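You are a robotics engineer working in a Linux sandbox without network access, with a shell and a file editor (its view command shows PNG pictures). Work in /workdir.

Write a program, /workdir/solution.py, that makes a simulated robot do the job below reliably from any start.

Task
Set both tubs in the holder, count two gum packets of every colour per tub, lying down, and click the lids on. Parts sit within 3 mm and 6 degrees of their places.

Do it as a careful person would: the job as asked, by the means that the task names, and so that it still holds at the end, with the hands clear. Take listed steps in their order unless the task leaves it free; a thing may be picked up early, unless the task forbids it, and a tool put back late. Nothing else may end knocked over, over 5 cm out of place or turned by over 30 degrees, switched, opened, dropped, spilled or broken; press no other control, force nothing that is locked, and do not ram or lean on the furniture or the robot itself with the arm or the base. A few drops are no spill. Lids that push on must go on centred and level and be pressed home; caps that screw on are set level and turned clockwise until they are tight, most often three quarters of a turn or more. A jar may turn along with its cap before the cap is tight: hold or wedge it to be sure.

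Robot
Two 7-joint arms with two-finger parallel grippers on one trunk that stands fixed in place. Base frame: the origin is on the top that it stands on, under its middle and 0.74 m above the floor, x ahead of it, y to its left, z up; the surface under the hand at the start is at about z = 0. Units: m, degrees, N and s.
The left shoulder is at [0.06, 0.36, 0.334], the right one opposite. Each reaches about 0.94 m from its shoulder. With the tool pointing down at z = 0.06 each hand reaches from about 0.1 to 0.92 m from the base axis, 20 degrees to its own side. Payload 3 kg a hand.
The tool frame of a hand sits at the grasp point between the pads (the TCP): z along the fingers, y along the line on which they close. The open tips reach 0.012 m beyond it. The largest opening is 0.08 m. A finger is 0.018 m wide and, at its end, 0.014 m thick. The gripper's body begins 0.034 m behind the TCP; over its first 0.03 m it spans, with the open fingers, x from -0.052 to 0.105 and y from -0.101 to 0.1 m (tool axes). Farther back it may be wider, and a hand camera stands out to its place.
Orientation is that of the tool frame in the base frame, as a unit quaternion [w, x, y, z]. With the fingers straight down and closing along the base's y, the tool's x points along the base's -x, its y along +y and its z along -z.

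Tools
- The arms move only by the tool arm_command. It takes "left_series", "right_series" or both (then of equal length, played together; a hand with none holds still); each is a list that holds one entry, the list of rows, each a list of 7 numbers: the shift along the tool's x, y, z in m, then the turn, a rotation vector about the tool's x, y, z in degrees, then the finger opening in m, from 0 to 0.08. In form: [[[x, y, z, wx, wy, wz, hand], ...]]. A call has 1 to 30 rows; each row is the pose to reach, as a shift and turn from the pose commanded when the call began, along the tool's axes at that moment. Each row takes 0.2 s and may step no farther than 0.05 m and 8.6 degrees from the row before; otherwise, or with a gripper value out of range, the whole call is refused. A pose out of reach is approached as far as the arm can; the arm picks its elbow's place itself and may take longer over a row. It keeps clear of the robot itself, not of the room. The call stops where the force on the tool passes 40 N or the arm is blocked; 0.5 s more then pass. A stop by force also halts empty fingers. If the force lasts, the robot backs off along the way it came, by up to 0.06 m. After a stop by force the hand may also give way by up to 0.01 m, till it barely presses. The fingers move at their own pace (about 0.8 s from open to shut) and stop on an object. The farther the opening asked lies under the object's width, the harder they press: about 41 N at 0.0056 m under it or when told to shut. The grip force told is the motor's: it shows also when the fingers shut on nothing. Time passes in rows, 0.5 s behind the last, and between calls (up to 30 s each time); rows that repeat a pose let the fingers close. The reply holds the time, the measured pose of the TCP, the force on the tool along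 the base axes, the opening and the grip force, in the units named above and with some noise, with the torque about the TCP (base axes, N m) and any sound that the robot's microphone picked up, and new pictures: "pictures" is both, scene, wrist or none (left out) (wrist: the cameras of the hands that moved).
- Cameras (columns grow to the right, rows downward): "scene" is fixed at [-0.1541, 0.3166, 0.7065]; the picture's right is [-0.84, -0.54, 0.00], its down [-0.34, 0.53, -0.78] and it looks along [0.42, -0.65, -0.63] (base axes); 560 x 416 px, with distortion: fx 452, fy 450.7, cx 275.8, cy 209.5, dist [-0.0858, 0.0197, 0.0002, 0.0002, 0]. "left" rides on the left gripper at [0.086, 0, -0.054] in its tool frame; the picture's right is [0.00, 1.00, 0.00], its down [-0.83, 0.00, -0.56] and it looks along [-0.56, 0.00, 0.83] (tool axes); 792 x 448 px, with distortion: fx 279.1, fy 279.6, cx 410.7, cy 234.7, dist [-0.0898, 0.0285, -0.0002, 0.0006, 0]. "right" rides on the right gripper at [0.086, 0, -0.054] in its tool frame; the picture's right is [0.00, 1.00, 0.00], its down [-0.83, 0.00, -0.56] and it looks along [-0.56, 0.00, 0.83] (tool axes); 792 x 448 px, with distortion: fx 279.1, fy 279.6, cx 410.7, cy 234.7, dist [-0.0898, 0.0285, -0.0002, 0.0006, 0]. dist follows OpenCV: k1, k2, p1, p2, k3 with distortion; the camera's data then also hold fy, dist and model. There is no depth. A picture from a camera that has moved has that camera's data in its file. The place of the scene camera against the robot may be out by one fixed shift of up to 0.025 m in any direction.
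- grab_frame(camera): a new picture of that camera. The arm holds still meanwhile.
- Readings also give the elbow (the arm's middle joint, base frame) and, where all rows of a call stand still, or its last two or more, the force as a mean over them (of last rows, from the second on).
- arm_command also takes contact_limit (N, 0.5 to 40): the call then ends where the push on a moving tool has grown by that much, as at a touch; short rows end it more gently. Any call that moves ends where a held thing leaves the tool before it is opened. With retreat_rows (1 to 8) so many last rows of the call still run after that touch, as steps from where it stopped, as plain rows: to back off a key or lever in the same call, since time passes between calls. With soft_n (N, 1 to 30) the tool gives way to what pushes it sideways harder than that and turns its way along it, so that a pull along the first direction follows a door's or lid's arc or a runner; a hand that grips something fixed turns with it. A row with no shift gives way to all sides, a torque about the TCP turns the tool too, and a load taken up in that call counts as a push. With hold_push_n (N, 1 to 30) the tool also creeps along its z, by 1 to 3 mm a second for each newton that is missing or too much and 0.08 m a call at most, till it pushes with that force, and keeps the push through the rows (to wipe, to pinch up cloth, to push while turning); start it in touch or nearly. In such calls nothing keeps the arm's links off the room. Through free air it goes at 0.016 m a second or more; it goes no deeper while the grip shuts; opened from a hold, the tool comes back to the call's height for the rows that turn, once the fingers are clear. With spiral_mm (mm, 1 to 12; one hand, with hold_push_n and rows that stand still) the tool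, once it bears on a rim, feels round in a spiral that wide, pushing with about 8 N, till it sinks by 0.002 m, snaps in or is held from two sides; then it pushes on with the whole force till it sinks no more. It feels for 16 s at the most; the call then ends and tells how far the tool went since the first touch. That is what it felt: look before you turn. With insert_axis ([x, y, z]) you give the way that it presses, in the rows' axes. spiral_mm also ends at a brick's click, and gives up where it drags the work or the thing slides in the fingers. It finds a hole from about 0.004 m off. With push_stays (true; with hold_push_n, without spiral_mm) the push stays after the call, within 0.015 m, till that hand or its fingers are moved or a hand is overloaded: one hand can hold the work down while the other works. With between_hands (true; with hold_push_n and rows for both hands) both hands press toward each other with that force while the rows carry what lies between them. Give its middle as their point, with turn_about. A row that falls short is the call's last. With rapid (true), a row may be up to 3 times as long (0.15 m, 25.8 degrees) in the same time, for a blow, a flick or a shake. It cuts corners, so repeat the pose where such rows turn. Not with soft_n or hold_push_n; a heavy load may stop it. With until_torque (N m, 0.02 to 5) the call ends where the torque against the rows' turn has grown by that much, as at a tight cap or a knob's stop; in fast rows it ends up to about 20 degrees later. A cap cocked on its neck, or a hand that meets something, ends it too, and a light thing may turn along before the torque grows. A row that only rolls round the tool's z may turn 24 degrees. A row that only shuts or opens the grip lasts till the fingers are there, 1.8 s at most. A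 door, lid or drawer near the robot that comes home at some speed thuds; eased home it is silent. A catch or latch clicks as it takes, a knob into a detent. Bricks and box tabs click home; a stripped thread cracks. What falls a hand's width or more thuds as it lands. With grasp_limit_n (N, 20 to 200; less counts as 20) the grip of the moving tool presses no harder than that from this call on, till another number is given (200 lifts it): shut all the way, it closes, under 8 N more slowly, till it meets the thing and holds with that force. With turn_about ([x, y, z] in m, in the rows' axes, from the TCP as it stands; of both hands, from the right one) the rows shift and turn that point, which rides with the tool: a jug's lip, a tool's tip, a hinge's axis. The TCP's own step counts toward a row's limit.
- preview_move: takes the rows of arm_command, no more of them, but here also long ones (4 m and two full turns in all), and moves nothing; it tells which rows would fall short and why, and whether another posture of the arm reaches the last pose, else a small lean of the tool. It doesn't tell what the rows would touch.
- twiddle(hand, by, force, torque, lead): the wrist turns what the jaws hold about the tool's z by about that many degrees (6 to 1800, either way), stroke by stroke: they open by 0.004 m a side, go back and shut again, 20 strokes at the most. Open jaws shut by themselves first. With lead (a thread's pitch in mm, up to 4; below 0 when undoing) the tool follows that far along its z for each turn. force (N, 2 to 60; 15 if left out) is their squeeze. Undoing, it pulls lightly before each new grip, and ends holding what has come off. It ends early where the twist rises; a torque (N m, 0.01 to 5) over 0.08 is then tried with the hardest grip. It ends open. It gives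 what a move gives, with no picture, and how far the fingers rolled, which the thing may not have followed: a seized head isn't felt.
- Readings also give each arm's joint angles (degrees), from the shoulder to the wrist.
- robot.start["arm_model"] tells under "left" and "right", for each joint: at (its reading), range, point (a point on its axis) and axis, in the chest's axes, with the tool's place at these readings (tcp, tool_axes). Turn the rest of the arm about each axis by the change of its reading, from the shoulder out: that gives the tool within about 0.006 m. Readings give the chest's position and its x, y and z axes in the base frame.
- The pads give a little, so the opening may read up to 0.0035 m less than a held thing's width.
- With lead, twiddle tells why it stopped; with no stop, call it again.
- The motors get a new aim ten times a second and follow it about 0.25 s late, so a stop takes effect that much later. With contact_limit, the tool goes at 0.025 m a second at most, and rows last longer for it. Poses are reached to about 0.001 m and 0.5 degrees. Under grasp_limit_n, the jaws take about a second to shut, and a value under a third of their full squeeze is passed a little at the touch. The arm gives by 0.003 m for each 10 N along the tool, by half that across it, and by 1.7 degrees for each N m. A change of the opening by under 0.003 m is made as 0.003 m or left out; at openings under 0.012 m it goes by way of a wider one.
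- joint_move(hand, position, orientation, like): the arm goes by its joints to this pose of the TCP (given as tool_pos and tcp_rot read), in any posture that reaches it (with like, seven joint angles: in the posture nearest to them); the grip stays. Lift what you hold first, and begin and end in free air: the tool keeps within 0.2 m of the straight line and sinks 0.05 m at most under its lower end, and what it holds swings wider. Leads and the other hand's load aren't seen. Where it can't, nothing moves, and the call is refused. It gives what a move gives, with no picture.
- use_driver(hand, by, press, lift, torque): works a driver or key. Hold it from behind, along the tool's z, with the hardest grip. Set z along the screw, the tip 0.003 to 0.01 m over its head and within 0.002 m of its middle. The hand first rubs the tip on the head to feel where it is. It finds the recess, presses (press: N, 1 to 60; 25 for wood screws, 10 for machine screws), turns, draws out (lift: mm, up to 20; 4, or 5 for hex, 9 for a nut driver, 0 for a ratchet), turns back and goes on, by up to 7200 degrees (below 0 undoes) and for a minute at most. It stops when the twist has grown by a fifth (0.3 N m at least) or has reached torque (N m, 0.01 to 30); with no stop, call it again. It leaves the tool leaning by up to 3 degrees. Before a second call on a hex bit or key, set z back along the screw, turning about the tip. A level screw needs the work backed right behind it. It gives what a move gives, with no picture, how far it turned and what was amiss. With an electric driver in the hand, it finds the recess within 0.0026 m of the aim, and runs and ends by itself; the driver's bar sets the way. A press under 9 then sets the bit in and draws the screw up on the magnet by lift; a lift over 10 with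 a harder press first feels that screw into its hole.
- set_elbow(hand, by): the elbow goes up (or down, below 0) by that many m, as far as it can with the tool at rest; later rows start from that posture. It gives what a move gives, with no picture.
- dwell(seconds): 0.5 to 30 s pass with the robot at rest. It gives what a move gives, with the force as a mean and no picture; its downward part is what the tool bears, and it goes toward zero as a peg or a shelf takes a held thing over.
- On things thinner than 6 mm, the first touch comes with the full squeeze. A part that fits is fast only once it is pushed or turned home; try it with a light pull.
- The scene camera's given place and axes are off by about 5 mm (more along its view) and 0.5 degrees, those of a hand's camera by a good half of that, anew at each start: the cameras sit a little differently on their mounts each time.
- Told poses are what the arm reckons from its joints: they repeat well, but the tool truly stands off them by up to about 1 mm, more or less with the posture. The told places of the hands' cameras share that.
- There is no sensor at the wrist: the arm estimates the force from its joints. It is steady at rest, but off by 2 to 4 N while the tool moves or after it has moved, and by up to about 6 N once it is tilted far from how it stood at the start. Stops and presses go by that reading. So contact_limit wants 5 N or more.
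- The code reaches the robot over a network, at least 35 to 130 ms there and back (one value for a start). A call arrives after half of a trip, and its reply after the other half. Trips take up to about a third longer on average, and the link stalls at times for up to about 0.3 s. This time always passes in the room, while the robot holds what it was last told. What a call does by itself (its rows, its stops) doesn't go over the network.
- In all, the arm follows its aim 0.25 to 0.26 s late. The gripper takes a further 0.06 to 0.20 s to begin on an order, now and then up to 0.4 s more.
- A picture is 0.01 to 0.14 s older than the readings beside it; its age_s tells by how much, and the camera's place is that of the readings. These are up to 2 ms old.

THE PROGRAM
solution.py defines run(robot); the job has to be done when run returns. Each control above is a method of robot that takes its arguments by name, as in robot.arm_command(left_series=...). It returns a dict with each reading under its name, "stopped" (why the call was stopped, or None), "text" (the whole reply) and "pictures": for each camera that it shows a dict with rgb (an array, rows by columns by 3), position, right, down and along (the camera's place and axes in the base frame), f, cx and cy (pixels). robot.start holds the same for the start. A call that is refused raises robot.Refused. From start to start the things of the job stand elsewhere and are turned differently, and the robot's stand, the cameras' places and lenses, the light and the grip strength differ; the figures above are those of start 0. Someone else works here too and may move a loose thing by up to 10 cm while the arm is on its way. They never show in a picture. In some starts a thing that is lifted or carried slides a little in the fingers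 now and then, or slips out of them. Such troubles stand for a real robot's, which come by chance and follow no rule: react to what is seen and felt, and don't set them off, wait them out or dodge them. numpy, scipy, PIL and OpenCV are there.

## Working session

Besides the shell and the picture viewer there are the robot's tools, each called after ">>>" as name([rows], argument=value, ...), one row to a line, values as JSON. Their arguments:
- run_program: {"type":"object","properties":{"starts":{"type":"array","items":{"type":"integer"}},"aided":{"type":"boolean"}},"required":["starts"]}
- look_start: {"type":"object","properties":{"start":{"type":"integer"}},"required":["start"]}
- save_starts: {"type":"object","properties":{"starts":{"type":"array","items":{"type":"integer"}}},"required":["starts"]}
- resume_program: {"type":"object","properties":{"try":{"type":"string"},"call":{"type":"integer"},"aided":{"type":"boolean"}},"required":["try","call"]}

Start 0 reads:
t: 0.0
left_tool_pos: [0.4838, -0.0329, 0.3231]
left_tcp_rot: [0.0, -0.001, 1.0, 0.0]
left_ft_force: [0.0, 0.0, 0.0]
left_wrist_torque: [0.0, 0.0, 0.0]
left_opening: 0.08
left_gripper_force: 0.0
left_joint angles: [38.3, 5.6, 4.7, 112.8, -0.5, 61.5, 43.2]
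left_elbow: [0.1441, 0.285, 0.64]
right_tool_pos: [0.069, -0.7798, 0.2678]
right_tcp_rot: [0.0, 0.0, 1.0, 0.0]
right_ft_force: [0.0, 0.0, 0.0]
right_wrist_torque: [0.0, 0.0, 0.0]
right_opening: 0.08
right_gripper_force: 0.1
right_joint angles: [-89.3, -17.1, 0.5, 147.4, 0.2, 49.7, -89.0]
right_elbow: [0.0612, -0.3461, 0.66]
chest position: [0.0001, 0.0, 0.334]
chest axes: [[1.0, 0.0004, 0.0], [-0.0004, 1.0, 0.0], [0.0, 0.0, 1.0]]
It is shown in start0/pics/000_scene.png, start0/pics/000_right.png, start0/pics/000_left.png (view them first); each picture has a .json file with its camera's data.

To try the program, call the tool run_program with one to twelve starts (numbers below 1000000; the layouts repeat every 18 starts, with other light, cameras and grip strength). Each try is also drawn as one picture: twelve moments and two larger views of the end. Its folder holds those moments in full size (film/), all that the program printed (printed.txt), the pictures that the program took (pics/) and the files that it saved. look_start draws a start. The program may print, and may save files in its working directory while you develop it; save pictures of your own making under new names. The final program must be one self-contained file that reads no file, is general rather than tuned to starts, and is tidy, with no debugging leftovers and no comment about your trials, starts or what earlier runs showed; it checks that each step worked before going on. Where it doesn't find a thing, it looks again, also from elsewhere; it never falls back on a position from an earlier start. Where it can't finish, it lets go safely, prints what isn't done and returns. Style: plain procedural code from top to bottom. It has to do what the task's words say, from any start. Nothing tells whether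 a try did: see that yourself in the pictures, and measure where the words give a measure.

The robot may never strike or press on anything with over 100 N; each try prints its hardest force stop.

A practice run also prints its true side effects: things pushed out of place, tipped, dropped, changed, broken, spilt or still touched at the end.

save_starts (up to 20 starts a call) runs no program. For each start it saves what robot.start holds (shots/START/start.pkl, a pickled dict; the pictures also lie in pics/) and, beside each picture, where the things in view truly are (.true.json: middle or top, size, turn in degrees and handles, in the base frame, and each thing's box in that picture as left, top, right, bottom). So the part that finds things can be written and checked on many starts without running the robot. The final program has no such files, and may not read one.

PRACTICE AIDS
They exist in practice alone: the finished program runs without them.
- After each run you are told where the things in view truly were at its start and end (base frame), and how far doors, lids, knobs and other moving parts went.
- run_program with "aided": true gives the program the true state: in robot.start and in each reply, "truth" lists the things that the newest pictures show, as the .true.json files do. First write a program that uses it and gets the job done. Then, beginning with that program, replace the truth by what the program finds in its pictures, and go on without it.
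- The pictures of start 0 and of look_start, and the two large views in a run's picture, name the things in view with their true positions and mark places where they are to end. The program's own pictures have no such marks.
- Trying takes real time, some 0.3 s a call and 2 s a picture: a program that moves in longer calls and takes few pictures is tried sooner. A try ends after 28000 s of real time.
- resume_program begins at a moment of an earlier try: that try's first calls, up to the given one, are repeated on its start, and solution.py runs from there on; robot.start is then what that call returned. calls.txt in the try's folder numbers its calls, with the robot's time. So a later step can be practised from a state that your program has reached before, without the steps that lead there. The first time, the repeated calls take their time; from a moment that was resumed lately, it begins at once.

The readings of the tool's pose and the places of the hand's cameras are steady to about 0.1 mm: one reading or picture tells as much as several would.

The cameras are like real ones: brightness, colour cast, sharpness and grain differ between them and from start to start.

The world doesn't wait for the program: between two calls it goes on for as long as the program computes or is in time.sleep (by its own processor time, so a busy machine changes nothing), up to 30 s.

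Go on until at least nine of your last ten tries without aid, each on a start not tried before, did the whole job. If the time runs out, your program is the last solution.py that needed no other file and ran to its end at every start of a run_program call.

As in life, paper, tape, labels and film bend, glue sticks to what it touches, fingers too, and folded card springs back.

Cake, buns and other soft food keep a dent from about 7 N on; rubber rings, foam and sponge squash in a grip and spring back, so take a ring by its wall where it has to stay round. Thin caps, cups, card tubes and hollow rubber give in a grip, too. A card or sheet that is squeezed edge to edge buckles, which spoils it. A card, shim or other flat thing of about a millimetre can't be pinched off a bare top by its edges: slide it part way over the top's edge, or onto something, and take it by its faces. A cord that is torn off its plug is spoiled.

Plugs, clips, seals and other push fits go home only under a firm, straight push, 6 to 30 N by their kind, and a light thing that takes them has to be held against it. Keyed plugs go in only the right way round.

```bash
cd /workdir; ls -laR . | head -50; cat start0/pics/*.json; python3 -V; nproc; free -g
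```

```text
.:
total 16
drwxr-xr-x  4 agent agent 4096 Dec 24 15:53 .
drwxr-xr-x 22 root  root  4096 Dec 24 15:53 ..
drwxr-xr-x  2 agent agent 4096 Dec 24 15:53 pics
drwxr-xr-x  3 agent agent 4096 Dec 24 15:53 start0

./pics:
total 8
drwxr-xr-x 2 agent agent 4096 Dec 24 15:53 .
drwxr-xr-x 4 agent agent 4096 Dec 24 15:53 ..

./start0:
total 12
drwxr-xr-x 3 agent agent 4096 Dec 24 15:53 .
drwxr-xr-x 4 agent agent 4096 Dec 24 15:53 ..
drwxr-xr-x 2 agent agent 4096 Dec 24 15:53 pics

./start0/pics:
total 1256
drwxr-xr-x 2 agent agent   4096 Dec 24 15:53 .
drwxr-xr-x 3 agent agent   4096 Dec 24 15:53 ..
-rw-r--r-- 1 agent agent    270 Jan  1  1970 000_left.json
-rw-r--r-- 1 agent agent 487021 Jan  1  1970 000_left.png
-rw-r--r-- 1 agent agent    277 Jan  1  1970 000_right.json
-rw-r--r-- 1 agent agent 421912 Jan  1  1970 000_right.png
-rw-r--r-- 1 agent agent    277 Jan  1  1970 000_scene.json
-rw-r--r-- 1 agent agent 351681 Jan  1  1970 000_scene.png
{"position": [0.3986, -0.0322, 0.3773], "right": [0.0, 1.0, -0.0002], "down": [0.8279, 0.0, 0.5609], "along": [0.5609, -0.0002, -0.8279], "f": 279.1, "cx": 410.7, "cy": 234.7, "fy": 279.6, "dist": [-0.0898, 0.0285, -0.0002, 0.0006, 0], "model": "radial", "age_s": 0.098}{"position": [-0.0175, -0.7805, 0.3226], "right": [0.0005, 1.0, -0.0005], "down": [0.8276, -0.0001, 0.5614], "along": [0.5614, -0.0007, -0.8276], "f": 279.1, "cx": 410.7, "cy": 234.7, "fy": 279.6, "dist": [-0.0898, 0.0285, -0.0002, 0.0006, 0], "model": "radial", "age_s": 0.09}{"position": [-0.1541, 0.3166, 0.7065], "right": [-0.8397, -0.543, 0.0], "down": [-0.3413, 0.5278, -0.7778], "along": [0.4223, -0.6532, -0.6285], "f": 452.0, "cx": 275.8, "cy": 209.5, "fy": 450.7, "dist": [-0.0858, 0.0197, 0.0002, 0.0002, 0], "model": "radial", "age_s": 0.075}Python 3.13.15
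2
               total        used        free      shared  buff/cache   available
Mem:               3           0           3           0           0           3
Swap:              0           0           0
```

View /workdir/start0/pics/000_scene.png

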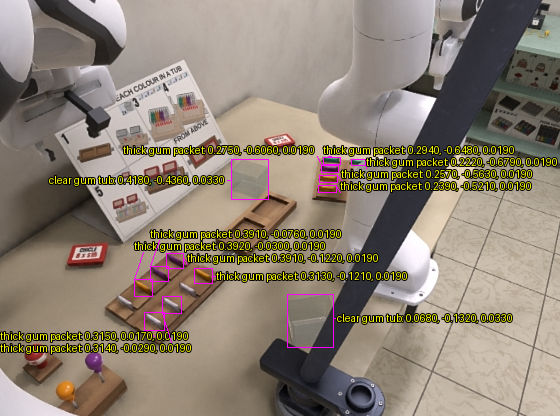

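View /workdir/start0/pics/000_left.png

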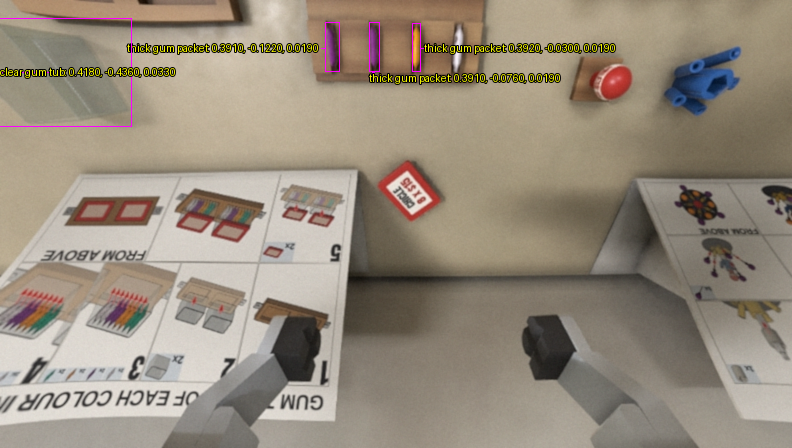

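View /workdir/start0/pics/000_right.png

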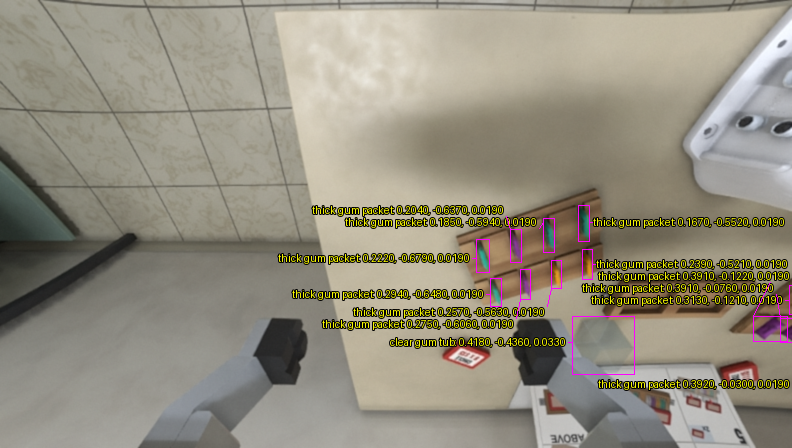

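>>> save_starts(starts=[0,1,2,3,4,5,6,7,8,9,10,11,12,13,14,15,16,17])

```text
shots/0: start.pkl, pics/000_scene.true.json, pics/000_right.true.json, pics/000_left.true.json
shots/1: start.pkl, pics/000_scene.true.json, pics/000_right.true.json, pics/000_left.true.json
shots/2: start.pkl, pics/000_scene.true.json, pics/000_right.true.json, pics/000_left.true.json
shots/3: start.pkl, pics/000_scene.true.json, pics/000_right.true.json, pics/000_left.true.json
shots/4: start.pkl, pics/000_scene.true.json, pics/000_right.true.json, pics/000_left.true.json
shots/5: start.pkl, pics/000_scene.true.json, pics/000_right.true.json, pics/000_left.true.json
shots/6: start.pkl, pics/000_scene.true.json, pics/000_right.true.json, pics/000_left.true.json
shots/7: start.pkl, pics/000_scene.true.json, pics/000_right.true.json, pics/000_left.true.json
shots/8: start.pkl, pics/000_scene.true.json, pics/000_right.true.json, pics/000_left.true.json
shots/9: start.pkl, pics/000_scene.true.json, pics/000_right.true.json, pics/000_left.true.json
shots/10: start.pkl, pics/000_scene.true.json, pics/000_right.true.json, pics/000_left.true.json
shots/11: start.pkl, pics/000_scene.true.json, pics/000_right.true.json, pics/000_left.true.json
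shots/12: start.pkl, pics/000_scene.true.json, pics/000_right.true.json, pics/000_left.true.json
shots/13: start.pkl, pics/000_scene.true.json, pics/000_right.true.json, pics/000_left.true.json
shots/14: start.pkl, pics/000_scene.true.json, pics/000_right.true.json, pics/000_left.true.json
shots/15: start.pkl, pics/000_scene.true.json, pics/000_right.true.json, pics/000_left.true.json
shots/16: start.pkl, pics/000_scene.true.json, pics/000_right.true.json, pics/000_left.true.json
shots/17: start.pkl, pics/000_scene.true.json, pics/000_right.true.json, pics/000_left.true.json
```

```bash
cd /workdir; ls -R shots/0; for f in shots/0/pics/*.true.json; do echo $f; cat $f; echo; done; python3 -c "
import pickle
s=pickle.load(open('shots/0/start.pkl','rb'))
for k,v in s.items():
    if k=='pictures':
        for c,p in v.items(): print(c,{a:(b if a!='rgb' else b.shape) for a,b in p.items()})
    else: print(k,repr(v))
"
```

```text
shots/0:
pics
start.pkl

shots/0/pics:
000_left.json
000_left.png
000_left.true.json
000_right.json
000_right.png
000_right.true.json
000_scene.json
000_scene.png
000_scene.true.json
shots/0/pics/000_left.true.json
{"time_s": 0.0, "things": [{"name": "clear gum tub", "centre": [0.068, -0.132, 0.033], "size": [0.078, 0.058, 0.066], "yaw": -137.0, "tilt": 0, "foot_top_z": [0.0, 0.066]}, {"name": "thick gum packet", "centre": [0.167, -0.552, 0.019], "size": [0.046, 0.021, 0.008], "yaw": 23.0, "tilt": 90, "foot_top_z": [0.008, 0.029]}, {"name": "thick gum packet", "centre": [0.185, -0.594, 0.019], "size": [0.046, 0.021, 0.008], "yaw": 23.0, "tilt": 90, "foot_top_z": [0.008, 0.029]}, {"name": "thick gum packet", "centre": [0.313, -0.121, 0.019], "size": [0.046, 0.021, 0.008], "yaw": -1.0, "tilt": 90, "foot_top_z": [0.008, 0.029]}, {"name": "thick gum packet",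 "centre": [0.392, -0.03, 0.019], "size": [0.046, 0.021, 0.008], "yaw": -1.0, "tilt": 90, "foot_top_z": [0.008, 0.029], "box": [412, 23, 420, 71]}, {"name": "thick gum packet", "centre": [0.391, -0.076, 0.019], "size": [0.046, 0.021, 0.008], "yaw": -1.0, "tilt": 90, "foot_top_z": [0.008, 0.029], "box": [369, 22, 379, 71]}, {"name": "thick gum packet", "centre": [0.391, -0.122, 0.019], "size": [0.046, 0.021, 0.008], "yaw": -1.0, "tilt": 90, "foot_top_z": [0.008, 0.029], "box": [325, 22, 339, 71]}, {"name": "thick gum packet", "centre": [0.315, 0.017, 0.019], "size": [0.046, 0.021, 0.008], "yaw": -1.0, "tilt": 90, "foot_top_z": [0.008, 0.029]}, {"name": "thick gum packet", "centre": [0.314, -0.029, 0.019], "size": [0.046, 0.021, 0.008], "yaw": -1.0, "tilt": 90, "foot_top_z": [0.008, 0.029]}, {"name": "clear gum tub", "centre": [0.418, -0.436, 0.033], "size": [0.078, 0.058, 0.066], "yaw": 5.0, "tilt": 0, "foot_top_z": [0.0, 0.066], "box": [-35, 18, 131, 126]}, {"name": "thick gum packet", "centre": [0.222, -0.679, 0.019], "size": [0.046, 0.021, 0.008], "yaw": 23.0, "tilt": 90, "foot_top_z": [0.008, 0.029]}, {"name": "thick gum packet", "centre": [0.294, -0.648, 0.019], "size": [0.046, 0.021, 0.008], "yaw": 23.0, "tilt": 90, "foot_top_z": [0.008, 0.029]}, {"name": "thick gum packet", "centre": [0.239, -0.521, 0.019], "size": [0.046, 0.021, 0.008], "yaw": 23.0, "tilt": 90, "foot_top_z": [0.008, 0.029]}, {"name": "thick gum packet", "centre": [0.257, -0.563, 0.019], "size": [0.046, 0.021, 0.008], "yaw": 23.0, "tilt": 90, "foot_top_z": [0.008, 0.029]}, {"name": "thick gum packet", "centre": [0.204, -0.637, 0.019], "size": [0.046, 0.021, 0.008], "yaw": 23.0, "tilt": 90, "foot_top_z": [0.008, 0.029]}, {"name": "thick gum packet", "centre": [0.275, -0.606, 0.019], "size": [0.046,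 0.021, 0.008], "yaw": 23.0, "tilt": 90, "foot_top_z": [0.008, 0.029]}]}
shots/0/pics/000_right.true.json
{"time_s": 0.0, "things": [{"name": "clear gum tub", "centre": [0.068, -0.132, 0.033], "size": [0.078, 0.058, 0.066], "yaw": -137.0, "tilt": 0, "foot_top_z": [0.0, 0.066]}, {"name": "thick gum packet", "centre": [0.167, -0.552, 0.019], "size": [0.046, 0.021, 0.008], "yaw": 23.0, "tilt": 90, "foot_top_z": [0.008, 0.029], "box": [578, 205, 589, 241]}, {"name": "thick gum packet", "centre": [0.185, -0.594, 0.019], "size": [0.046, 0.021, 0.008], "yaw": 23.0, "tilt": 90, "foot_top_z": [0.008, 0.029], "box": [543, 218, 554, 252]}, {"name": "thick gum packet", "centre": [0.313, -0.121, 0.019], "size": [0.046, 0.021, 0.008], "yaw": -1.0, "tilt": 90, "foot_top_z": [0.008, 0.029], "box": [789, 285, 835, 314]}, {"name": "thick gum packet", "centre": [0.392, -0.03, 0.019], "size": [0.046, 0.021, 0.008], "yaw": -1.0, "tilt": 90, "foot_top_z": [0.008, 0.029], "box": [807, 318, 844, 344]}, {"name": "thick gum packet", "centre": [0.391, -0.076, 0.019], "size": [0.046, 0.021, 0.008], "yaw": -1.0, "tilt": 90, "foot_top_z": [0.008, 0.029], "box": [780, 318, 818, 342]}, {"name": "thick gum packet", "centre": [0.391, -0.122, 0.019], "size": [0.046, 0.021, 0.008], "yaw": -1.0, "tilt": 90, "foot_top_z": [0.008, 0.029], "box": [753, 316, 787, 341]}, {"name": "thick gum packet", "centre": [0.315, 0.017, 0.019], "size": [0.046, 0.021, 0.008], "yaw": -1.0, "tilt": 90, "foot_top_z": [0.008, 0.029]}, {"name": "thick gum packet", "centre": [0.314, -0.029, 0.019], "size": [0.046, 0.021, 0.008], "yaw": -1.0, "tilt": 90, "foot_top_z": [0.008, 0.029]}, {"name": "clear gum tub", "centre": [0.418, -0.436, 0.033], "size": [0.078, 0.058, 0.066], "yaw": 5.0, "tilt": 0, "foot_top_z": [0.0, 0.066], "box": [572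, 316, 634, 374]}, {"name": "thick gum packet", "centre": [0.222, -0.679, 0.019], "size": [0.046, 0.021, 0.008], "yaw": 23.0, "tilt": 90, "foot_top_z": [0.008, 0.029], "box": [476, 239, 489, 272]}, {"name": "thick gum packet", "centre": [0.294, -0.648, 0.019], "size": [0.046, 0.021, 0.008], "yaw": 23.0, "tilt": 90, "foot_top_z": [0.008, 0.029], "box": [490, 278, 501, 306]}, {"name": "thick gum packet", "centre": [0.239, -0.521, 0.019], "size": [0.046, 0.021, 0.008], "yaw": 23.0, "tilt": 90, "foot_top_z": [0.008, 0.029], "box": [582, 249, 592, 279]}, {"name": "thick gum packet", "centre": [0.257, -0.563, 0.019], "size": [0.046, 0.021, 0.008], "yaw": 23.0, "tilt": 90, "foot_top_z": [0.008, 0.029], "box": [551, 260, 561, 288]}, {"name": "thick gum packet", "centre": [0.204, -0.637, 0.019], "size": [0.046, 0.021, 0.008], "yaw": 23.0, "tilt": 90, "foot_top_z": [0.008, 0.029], "box": [510, 229, 521, 262]}, {"name": "thick gum packet", "centre": [0.275, -0.606, 0.019], "size": [0.046, 0.021, 0.008], "yaw": 23.0, "tilt": 90, "foot_top_z": [0.008, 0.029], "box": [520, 269, 530, 299]}]}
shots/0/pics/000_scene.true.json
{"time_s": 0.0, "things": [{"name": "clear gum tub", "centre": [0.068, -0.132, 0.033], "size": [0.078, 0.058, 0.066], "yaw": -137.0, "tilt": 0, "foot_top_z": [0.0, 0.066], "box": [287, 294, 333, 347]}, {"name": "thick gum packet", "centre": [0.167, -0.552, 0.019], "size": [0.046, 0.021, 0.008], "yaw": 23.0, "tilt": 90, "foot_top_z": [0.008, 0.029]}, {"name": "thick gum packet", "centre": [0.185, -0.594, 0.019], "size": [0.046, 0.021, 0.008], "yaw": 23.0, "tilt": 90, "foot_top_z": [0.008, 0.029]}, {"name": "thick gum packet", "centre": [0.313, -0.121, 0.019], "size": [0.046, 0.021, 0.008], "yaw": -1.0, "tilt": 90, "foot_top_z": [0.008, 0.029], "box": [194, 268, 212,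 283]}, {"name": "thick gum packet", "centre": [0.392, -0.03, 0.019], "size": [0.046, 0.021, 0.008], "yaw": -1.0, "tilt": 90, "foot_top_z": [0.008, 0.029], "box": [134, 279, 152, 296]}, {"name": "thick gum packet", "centre": [0.391, -0.076, 0.019], "size": [0.046, 0.021, 0.008], "yaw": -1.0, "tilt": 90, "foot_top_z": [0.008, 0.029], "box": [150, 266, 168, 281]}, {"name": "thick gum packet", "centre": [0.391, -0.122, 0.019], "size": [0.046, 0.021, 0.008], "yaw": -1.0, "tilt": 90, "foot_top_z": [0.008, 0.029], "box": [166, 253, 183, 268]}, {"name": "thick gum packet", "centre": [0.315, 0.017, 0.019], "size": [0.046, 0.021, 0.008], "yaw": -1.0, "tilt": 90, "foot_top_z": [0.008, 0.029], "box": [144, 312, 164, 330]}, {"name": "thick gum packet", "centre": [0.314, -0.029, 0.019], "size": [0.046, 0.021, 0.008], "yaw": -1.0, "tilt": 90, "foot_top_z": [0.008, 0.029], "box": [162, 296, 181, 313]}, {"name": "clear gum tub", "centre": [0.418, -0.436, 0.033], "size": [0.078, 0.058, 0.066], "yaw": 5.0, "tilt": 0, "foot_top_z": [0.0, 0.066], "box": [231, 159, 268, 199]}, {"name": "thick gum packet", "centre": [0.222, -0.679, 0.019], "size": [0.046, 0.021, 0.008], "yaw": 23.0, "tilt": 90, "foot_top_z": [0.008, 0.029], "box": [351, 159, 365, 165]}, {"name": "thick gum packet", "centre": [0.294, -0.648, 0.019], "size": [0.046, 0.021, 0.008], "yaw": 23.0, "tilt": 90, "foot_top_z": [0.008, 0.029], "box": [323, 157, 340, 164]}, {"name": "thick gum packet", "centre": [0.239, -0.521, 0.019], "size": [0.046, 0.021, 0.008], "yaw": 23.0, "tilt": 90, "foot_top_z": [0.008, 0.029], "box": [318, 185, 336, 192]}, {"name": "thick gum packet", "centre": [0.257, -0.563, 0.019], "size": [0.046, 0.021, 0.008], "yaw": 23.0, "tilt": 90, "foot_top_z": [0.008, 0.029], "box": [319, 175, 337, 182]}, {"name": "thick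 gum packet", "centre": [0.204, -0.637, 0.019], "size": [0.046, 0.021, 0.008], "yaw": 23.0, "tilt": 90, "foot_top_z": [0.008, 0.029]}, {"name": "thick gum packet", "centre": [0.275, -0.606, 0.019], "size": [0.046, 0.021, 0.008], "yaw": 23.0, "tilt": 90, "foot_top_z": [0.008, 0.029], "box": [321, 165, 338, 172]}]}
stopped None
text 't: 0.0\nleft_tool_pos: [0.4838, -0.0329, 0.3231]\nleft_tcp_rot: [0.0, -0.001, 1.0, 0.0]\nleft_ft_force: [0.0, 0.0, 0.0]\nleft_wrist_torque: [0.0, 0.0, 0.0]\nleft_opening: 0.08\nleft_gripper_force: 0.0\nleft_joint angles: [38.3, 5.6, 4.7, 112.8, -0.5, 61.5, 43.2]\nleft_elbow: [0.1441, 0.285, 0.64]\nright_tool_pos: [0.069, -0.7798, 0.2678]\nright_tcp_rot: [0.0, 0.0, 1.0, 0.0]\nright_ft_force: [0.0, 0.0, 0.0]\nright_wrist_torque: [0.0, 0.0, 0.0]\nright_opening: 0.08\nright_gripper_force: 0.1\nright_joint angles: [-89.3, -17.1, 0.5, 147.4, 0.2, 49.7, -89.0]\nright_elbow: [0.0612, -0.3461, 0.66]\nchest position: [0.0001, 0.0, 0.334]\nchest axes: [[1.0, 0.0004, 0.0], [-0.0004, 1.0, 0.0], [0.0, 0.0, 1.0]]'
t 0.0
left_tool_pos [0.4838, -0.0329, 0.3231]
left_tcp_rot [0.0, -0.001, 1.0, 0.0]
left_ft_force [0.0, 0.0, 0.0]
left_wrist_torque [0.0, 0.0, 0.0]
left_opening 0.08
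left_gripper_force 0.0
left_joint angles [38.3, 5.6, 4.7, 112.8, -0.5, 61.5, 43.2]
left_elbow [0.1441, 0.285, 0.64]
right_tool_pos [0.069, -0.7798, 0.2678]
right_tcp_rot [0.0, 0.0, 1.0, 0.0]
right_ft_force [0.0, 0.0, 0.0]
right_wrist_torque [0.0, 0.0, 0.0]
right_opening 0.08
right_gripper_force 0.1
right_joint angles [-89.3, -17.1, 0.5, 147.4, 0.2, 49.7, -89.0]
right_elbow [0.0612, -0.3461, 0.66]
chest position [0.0001, 0.0, 0.334]
chest axes [[1.0, 0.0004, 0.0], [-0.0004, 1.0, 0.0], [0.0, 0.0, 1.0]]
scene {'position': array([-0.1541,  0.3166,  0.7065]), 'right': array([-0.8397, -0.543 ,  0.    ]), 'down': array([-0.3413,  0.5278, -0.7778]), 'along': array([ 0.4223, -0.6532, -0.6285]), 'f': 452.0, 'cx': 275.8, 'cy': 209.5, 'fy': 450.7, 'dist': array([-0.0858,  0.0197,  0.0002,  0.0002,  0.    ]), 'model': 'radial', 'age_s': 0.075, 'rgb': (416, 560, 3)}
right {'position': array([-0.0175, -0.7805,  0.3226]), 'right': array([ 5.e-04,  1.e+00, -5.e-04]), 'down': array([ 8.276e-01, -1.000e-04,  5.614e-01]), 'along': array([ 5.614e-01, -7.000e-04, -8.276e-01]), 'f': 279.1, 'cx': 410.7, 'cy': 234.7, 'fy': 279.6, 'dist': array([-0.0898,  0.0285, -0.0002,  0.0006,  0.    ]), 'model': 'radial', 'age_s': 0.09, 'rgb': (448, 792, 3)}
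left {'position': array([ 0.3986, -0.0322,  0.3773]), 'right': array([ 0.e+00,  1.e+00, -2.e-04]), 'down': array([0.8279, 0.    , 0.5609]), 'along': array([ 5.609e-01, -2.000e-04, -8.279e-01]), 'f': 279.1, 'cx': 410.7, 'cy': 234.7, 'fy': 279.6, 'dist': array([-0.0898,  0.0285, -0.0002,  0.0006,  0.    ]), 'model': 'radial', 'age_s': 0.098, 'rgb': (448, 792, 3)}
arm_model {'left': {'at': [38.26, 5.63, 4.71, 112.85, -0.5, 61.54, 43.22], 'range': [[-164.0, 164.0], [-99.0, 99.0], [-164.0, 164.0], [6.0, 174.0], [-164.0, 164.0], [-33.0, 179.0], [-209.0, 119.0]], 'point': [[0.06, 0.36, 0.0], [0.06, 0.36, 0.0], [0.0843, 0.3408, 0.3145], [0.1444, 0.2848, 0.3064], [0.4197, 0.0274, 0.196], [0.4197, 0.0274, 0.196], [0.4838, -0.0328, 0.089]], 'axis': [[0.0, 0.0, -1.0], [0.6192, 0.7853, 0.0], [-0.0771, 0.0608, -0.9952], [0.6812, 0.732, -0.0081], [-0.6409, 0.6017, 0.4766], [0.6843, 0.7292, -0.0003], [0.0003, 0.0002, 1.0]], 'slides': [False, False, False, False, False, False, False], 'tcp': [0.4838, -0.0329, -0.011], 'tool_axes': [[-1.0, -0.0006, 0.0003], [-0.0006, 1.0, -0.0002], [-0.0003, -0.0002, -1.0]]}, 'right': {'at': [-89.32, -17.15, 0.52, 147.44, 0.2, 49.69, -88.97], 'range': [[-164.0, 164.0], [-99.0, 99.0], [-164.0, 164.0], [6.0, 174.0], [-164.0, 164.0], [-33.0, 179.0], [-209.0, 119.0]], 'point': [[0.06, -0.36, 0.0], [0.06, -0.36, 0.0], [0.0589, -0.2668, 0.302], [0.0606, -0.3456, 0.3263], [0.0672, -0.6918, 0.1409], [0.0672, -0.6918, 0.1409], [0.0688, -0.7798, 0.0339]], 'axis': [[0.0, 0.0, 1.0], [0.9999, 0.0119, 0.0], [-0.0035, 0.2948, 0.9555], [0.9998, 0.0205, -0.0027], [0.0139, -0.7626, -0.6467], [0.9998, 0.0182, 0.0], [0.0001, -0.0003, -1.0]], 'slides': [False, False, False, False, False, False, False], 'tcp': [0.0688, -0.7799, -0.0661], 'tool_axes': [[-1.0, -0.0001, -0.0001],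 [-0.0001, 1.0, -0.0003], [0.0001, -0.0003, -1.0]]}}
```

```bash
cd /workdir; mkdir -p dev v; cat > dev/mont.py <<'E'
import sys,cv2,numpy as np
def mont(files,out,cols,scale=1,lab=True):
    ims=[]
    for f in files:
        im=cv2.imread(f) if isinstance(f,str) else f
        im=cv2.resize(im,None,fx=scale,fy=scale,interpolation=cv2.INTER_CUBIC if scale>1 else cv2.INTER_AREA)
        if lab and isinstance(f,str): cv2.putText(im,f[-34:],(5,15),0,0.45,(0,255,255),1)
        ims.append(im)
    h=max(i.shape[0] for i in ims);w=max(i.shape[1] for i in ims)
    rows=(len(ims)+cols-1)//cols
    M=np.zeros((rows*h,cols*w,3),np.uint8)
    for k,i in enumerate(ims): M[k//cols*h:k//cols*h+i.shape[0],k%cols*w:k%cols*w+i.shape[1]]=i
    cv2.imwrite(out,M)
if __name__=='__main__':
    mont(sys.argv[4:],sys.argv[1],int(sys.argv[2]),float(sys.argv[3]))
E
python3 dev/mont.py v/a.png 3 1 $(for i in 0 1 2 3 4 5 6 7 8; do echo shots/$i/pics/000_scene.png; done)
python3 dev/mont.py v/b.png 3 1 $(for i in 9 10 11 12 13 14 15 16 17; do echo shots/$i/pics/000_scene.png; done)
python3 dev/mont.py v/c.png 1 3 shots/0/pics/000_scene.png
python3 -c "
import pickle,json
for i in range(18):
    s=pickle.load(open(f'shots/{i}/start.pkl','rb'))
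    print(i,s['left_tool_pos'],s['left_tcp_rot'],s['right_tool_pos'],s['right_tcp_rot'],s['pictures']['scene']['position'],s['pictures']['scene']['along'], s['pictures']['left']['f'],s['pictures']['left']['rgb'].shape)
    t=json.load(open(f'shots/{i}/pics/000_scene.true.json'))['things']
    print('   ',[(x['name'],x['centre'],x['yaw']) for x in t if 'packet' not in x['name']], len(t), set(x['yaw'] for x in t if 'packet' in x['name']), set(tuple(x['size']) for x in t))
"
```

```text
0 [0.4838, -0.0329, 0.3231] [0.0, -0.001, 1.0, 0.0] [0.069, -0.7798, 0.2678] [0.0, 0.0, 1.0, 0.0] [-0.1541  0.3166  0.7065] [ 0.4223 -0.6532 -0.6285] 279.1 (448, 792, 3)
    [('clear gum tub', [0.068, -0.132, 0.033], -137.0), ('clear gum tub', [0.418, -0.436, 0.033], 5.0)] 16 {-1.0, 23.0} {(0.046, 0.021, 0.008), (0.078, 0.058, 0.066)}
1 [0.4485, 0.5009, 0.3088] [0.0, -0.002, 1.0, 0.0] [0.5562, -0.0577, 0.2876] [0.0, -0.002, 1.0, -0.001] [0.0866 0.1222 1.0951] [ 0.115  -0.0697 -0.9909] 279.1 (448, 792, 3)
    [('clear gum tub', [0.426, 0.146, 0.033], -165.0), ('clear gum tub', [0.495, -0.058, 0.033], -81.0)] 16 {2.0, 36.0} {(0.046, 0.021, 0.008), (0.078, 0.058, 0.066)}
2 [0.4123, 0.3782, 0.2407] [0.0, -0.001, 1.0, -0.001] [0.6955, -0.0709, 0.2586] [0.0, 0.001, 1.0, 0.001] [ 0.0589 -0.8283  0.3438] [ 0.4534  0.8461 -0.2803] 279.1 (448, 792, 3)
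    [('clear gum tub', [0.524, 0.272, 0.033], 173.0), ('clear gum tub', [0.428, -0.064, 0.033], 151.0)] 16 {-36.0, -11.0} {(0.046, 0.021, 0.008), (0.078, 0.058, 0.066)}
3 [0.361, 0.4393, 0.2792] [0.0, 0.0, 1.0, 0.0] [0.6944, -0.36, 0.2789] [0.0, 0.0, 1.0, 0.0] [0.0114 0.0766 1.169 ] [ 0.15   -0.0256 -0.9884] 279.1 (448, 792, 3)
    [('clear gum tub', [0.062, 0.151, 0.033], -113.0), ('clear gum tub', [0.204, -0.35, 0.033], -12.0)] 16 {2.0, -2.0} {(0.046, 0.021, 0.008), (0.078, 0.058, 0.066)}
4 [0.4831, 0.4671, 0.2806] [0.0, 0.0, 1.0, 0.0] [0.5363, -0.0819, 0.274] [0.001, 0.0, 1.0, 0.001] [ 0.1313 -0.7322  0.8179] [ 0.29    0.6035 -0.7427] 279.1 (448, 792, 3)
    [('clear gum tub', [0.588, 0.257, 0.033], 28.0), ('clear gum tub', [0.416, 0.022, 0.033], -107.0)] 16 {-13.0, -29.0} {(0.046, 0.021, 0.008), (0.078, 0.058, 0.066)}
5 [0.5855, 0.3711, 0.2955] [0.0, 0.0, 1.0, 0.0] [0.5735, -0.36, 0.241] [0.001, 0.0, 1.0, 0.0] [0.0175 0.0138 1.0794] [ 0.2063 -0.0263 -0.9781] 279.1 (448, 792, 3)
    [('clear gum tub', [0.362, 0.022, 0.033], -7.0), ('clear gum tub', [0.473, -0.271, 0.033], -84.0)] 16 {1.0, -10.0} {(0.046, 0.021, 0.008), (0.078, 0.058, 0.066)}
6 [0.6157, -0.0309, 0.3003] [0.0, -0.001, 1.0, 0.0] [0.0693, -0.7794, 0.2409] [0.0, 0.0, 1.0, 0.001] [-0.2042  0.3333  0.6755] [ 0.5227 -0.6294 -0.5751] 279.1 (448, 792, 3)
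    [('clear gum tub', [0.441, -0.207, 0.033], -133.0), ('clear gum tub', [0.417, -0.377, 0.033], -3.0)] 16 {37.0, -25.0} {(0.046, 0.021, 0.008), (0.078, 0.058, 0.066)}
7 [0.5578, -0.046, 0.3027] [0.0, 0.0, 1.0, 0.0] [0.0689, -0.7796, 0.3501] [0.0, 0.0, 1.0, 0.0] [0.1061 0.0872 0.9389] [ 0.1889 -0.4782 -0.8577] 279.1 (448, 792, 3)
    [('clear gum tub', [0.408, -0.415, 0.033], 99.0), ('clear gum tub', [0.45, -0.664, 0.033], -17.0)] 16 {24.0, -26.0} {(0.046, 0.021, 0.008), (0.078, 0.058, 0.066)}
8 [0.6194, -0.0303, 0.2818] [0.0, -0.001, 1.0, 0.0] [0.0694, -0.7799, 0.256] [0.0, -0.001, 1.0, -0.001] [-0.0881 -0.0473  0.8767] [ 0.4592 -0.3023 -0.8353] 279.1 (448, 792, 3)
    [('clear gum tub', [0.45, -0.51, 0.033], -120.0), ('clear gum tub', [0.41, -0.668, 0.033], -77.0)] 16 {36.0, 21.0} {(0.046, 0.021, 0.008), (0.078, 0.058, 0.066)}
9 [0.4894, 0.1867, 0.3142] [0.0, -0.001, 1.0, 0.0] [0.6048, -0.2952, 0.298] [0.0, 0.0, 1.0, 0.0] [-0.5187 -0.9847  0.6607] [ 0.586   0.6747 -0.4488] 279.1 (448, 792, 3)
    [('clear gum tub', [0.466, -0.131, 0.033], 139.0), ('clear gum tub', [0.188, -0.539, 0.033], 164.0)] 16 {0.0, -9.0} {(0.046, 0.021, 0.008), (0.078, 0.058, 0.066)}
10 [0.5997, 0.2302, 0.3467] [0.0, 0.0, 1.0, 0.0] [0.6006, -0.2187, 0.3365] [-0.001, 0.0, 1.0, 0.0] [-0.1023  0.3204  0.9042] [ 0.4156 -0.4537 -0.7883] 279.1 (448, 792, 3)
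    [('clear gum tub', [0.482, 0.265, 0.033], 39.0), ('clear gum tub', [0.432, -0.248, 0.033], 5.0)] 16 {-7.0, 25.0} {(0.046, 0.021, 0.008), (0.078, 0.058, 0.066)}
11 [0.4296, 0.4477, 0.2472] [0.0, 0.0, 1.0, 0.0] [0.5613, -0.0269, 0.2539] [0.0, -0.001, 1.0, 0.0] [-8.0200e-02 -5.0000e-04  1.0203e+00] [ 0.3963  0.0438 -0.9171] 279.1 (448, 792, 3)
    [('clear gum tub', [0.403, 0.188, 0.033], 33.0), ('clear gum tub', [0.194, -0.029, 0.033], 40.0)] 16 {-8.0, -7.0} {(0.046, 0.021, 0.008), (0.078, 0.058, 0.066)}
12 [0.5742, 0.1899, 0.3069] [0.0, 0.0, 1.0, 0.0] [0.5691, -0.1808, 0.3094] [0.0, 0.0, 1.0, 0.0] [-0.1021  0.1059  1.3645] [ 0.2706 -0.1082 -0.9566] 279.1 (448, 792, 3)
    [('clear gum tub', [0.45, -0.022, 0.033], -76.0), ('clear gum tub', [0.469, -0.159, 0.033], 72.0)] 16 {27.0, -1.0} {(0.046, 0.021, 0.008), (0.078, 0.058, 0.066)}
13 [0.6687, 0.0247, 0.3124] [0.0, -0.001, 1.0, 0.0] [0.1191, -0.7758, 0.2431] [0.0, 0.0, 1.0, 0.0] [0.0159 0.2552 0.8713] [ 0.2855 -0.4437 -0.8495] 279.1 (448, 792, 3)
    [('clear gum tub', [0.397, -0.191, 0.033], 92.0), ('clear gum tub', [0.155, -0.193, 0.033], -91.0)] 16 {-20.0, 37.0} {(0.046, 0.021, 0.008), (0.078, 0.058, 0.066)}
14 [0.5288, 0.3268, 0.3497] [0.0, 0.001, 1.0, 0.0] [0.5166, -0.1154, 0.2529] [0.0, 0.0, 1.0, 0.0] [0.0526 0.697  0.6665] [ 0.4045 -0.6908 -0.5994] 279.1 (448, 792, 3)
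    [('clear gum tub', [0.42, 0.092, 0.033], 30.0), ('clear gum tub', [0.37, -0.106, 0.033], -156.0)] 16 {0.0} {(0.046, 0.021, 0.008), (0.078, 0.058, 0.066)}
15 [0.5971, 0.3304, 0.3411] [0.0, 0.0, 1.0, 0.0] [0.5968, -0.2462, 0.2931] [0.0, 0.0, 1.0, 0.0] [-0.0751  0.1367  1.0858] [ 0.2876 -0.1701 -0.9425] 279.1 (448, 792, 3)
    [('clear gum tub', [0.363, -0.13, 0.033], 8.0), ('clear gum tub', [0.13, -0.123, 0.033], 1.0)] 16 {-32.0, 13.0} {(0.046, 0.021, 0.008), (0.078, 0.058, 0.066)}
16 [0.5238, 0.4205, 0.2524] [0.0, 0.0, 1.0, 0.0] [0.4827, -0.054, 0.2872] [0.0, -0.001, 1.0, -0.001] [-0.122   0.0495  1.1196] [ 0.2687  0.0343 -0.9626] 279.1 (448, 792, 3)
    [('clear gum tub', [0.335, 0.05, 0.033], -150.0), ('clear gum tub', [0.347, -0.133, 0.033], -131.0)] 16 {8.0, -3.0} {(0.046, 0.021, 0.008), (0.078, 0.058, 0.066)}
17 [0.4365, 0.4848, 0.3265] [0.0, 0.001, 1.0, 0.0] [0.5831, -0.064, 0.3389] [0.0, 0.0, 1.0, 0.0] [0.0239 0.2906 1.0726] [ 0.3132 -0.2691 -0.9108] 279.1 (448, 792, 3)
    [('clear gum tub', [0.22, 0.062, 0.033], -141.0), ('clear gum tub', [0.42, 0.092, 0.033], -95.0)] 16 {8.0, -11.0} {(0.046, 0.021, 0.008), (0.078, 0.058, 0.066)}
```

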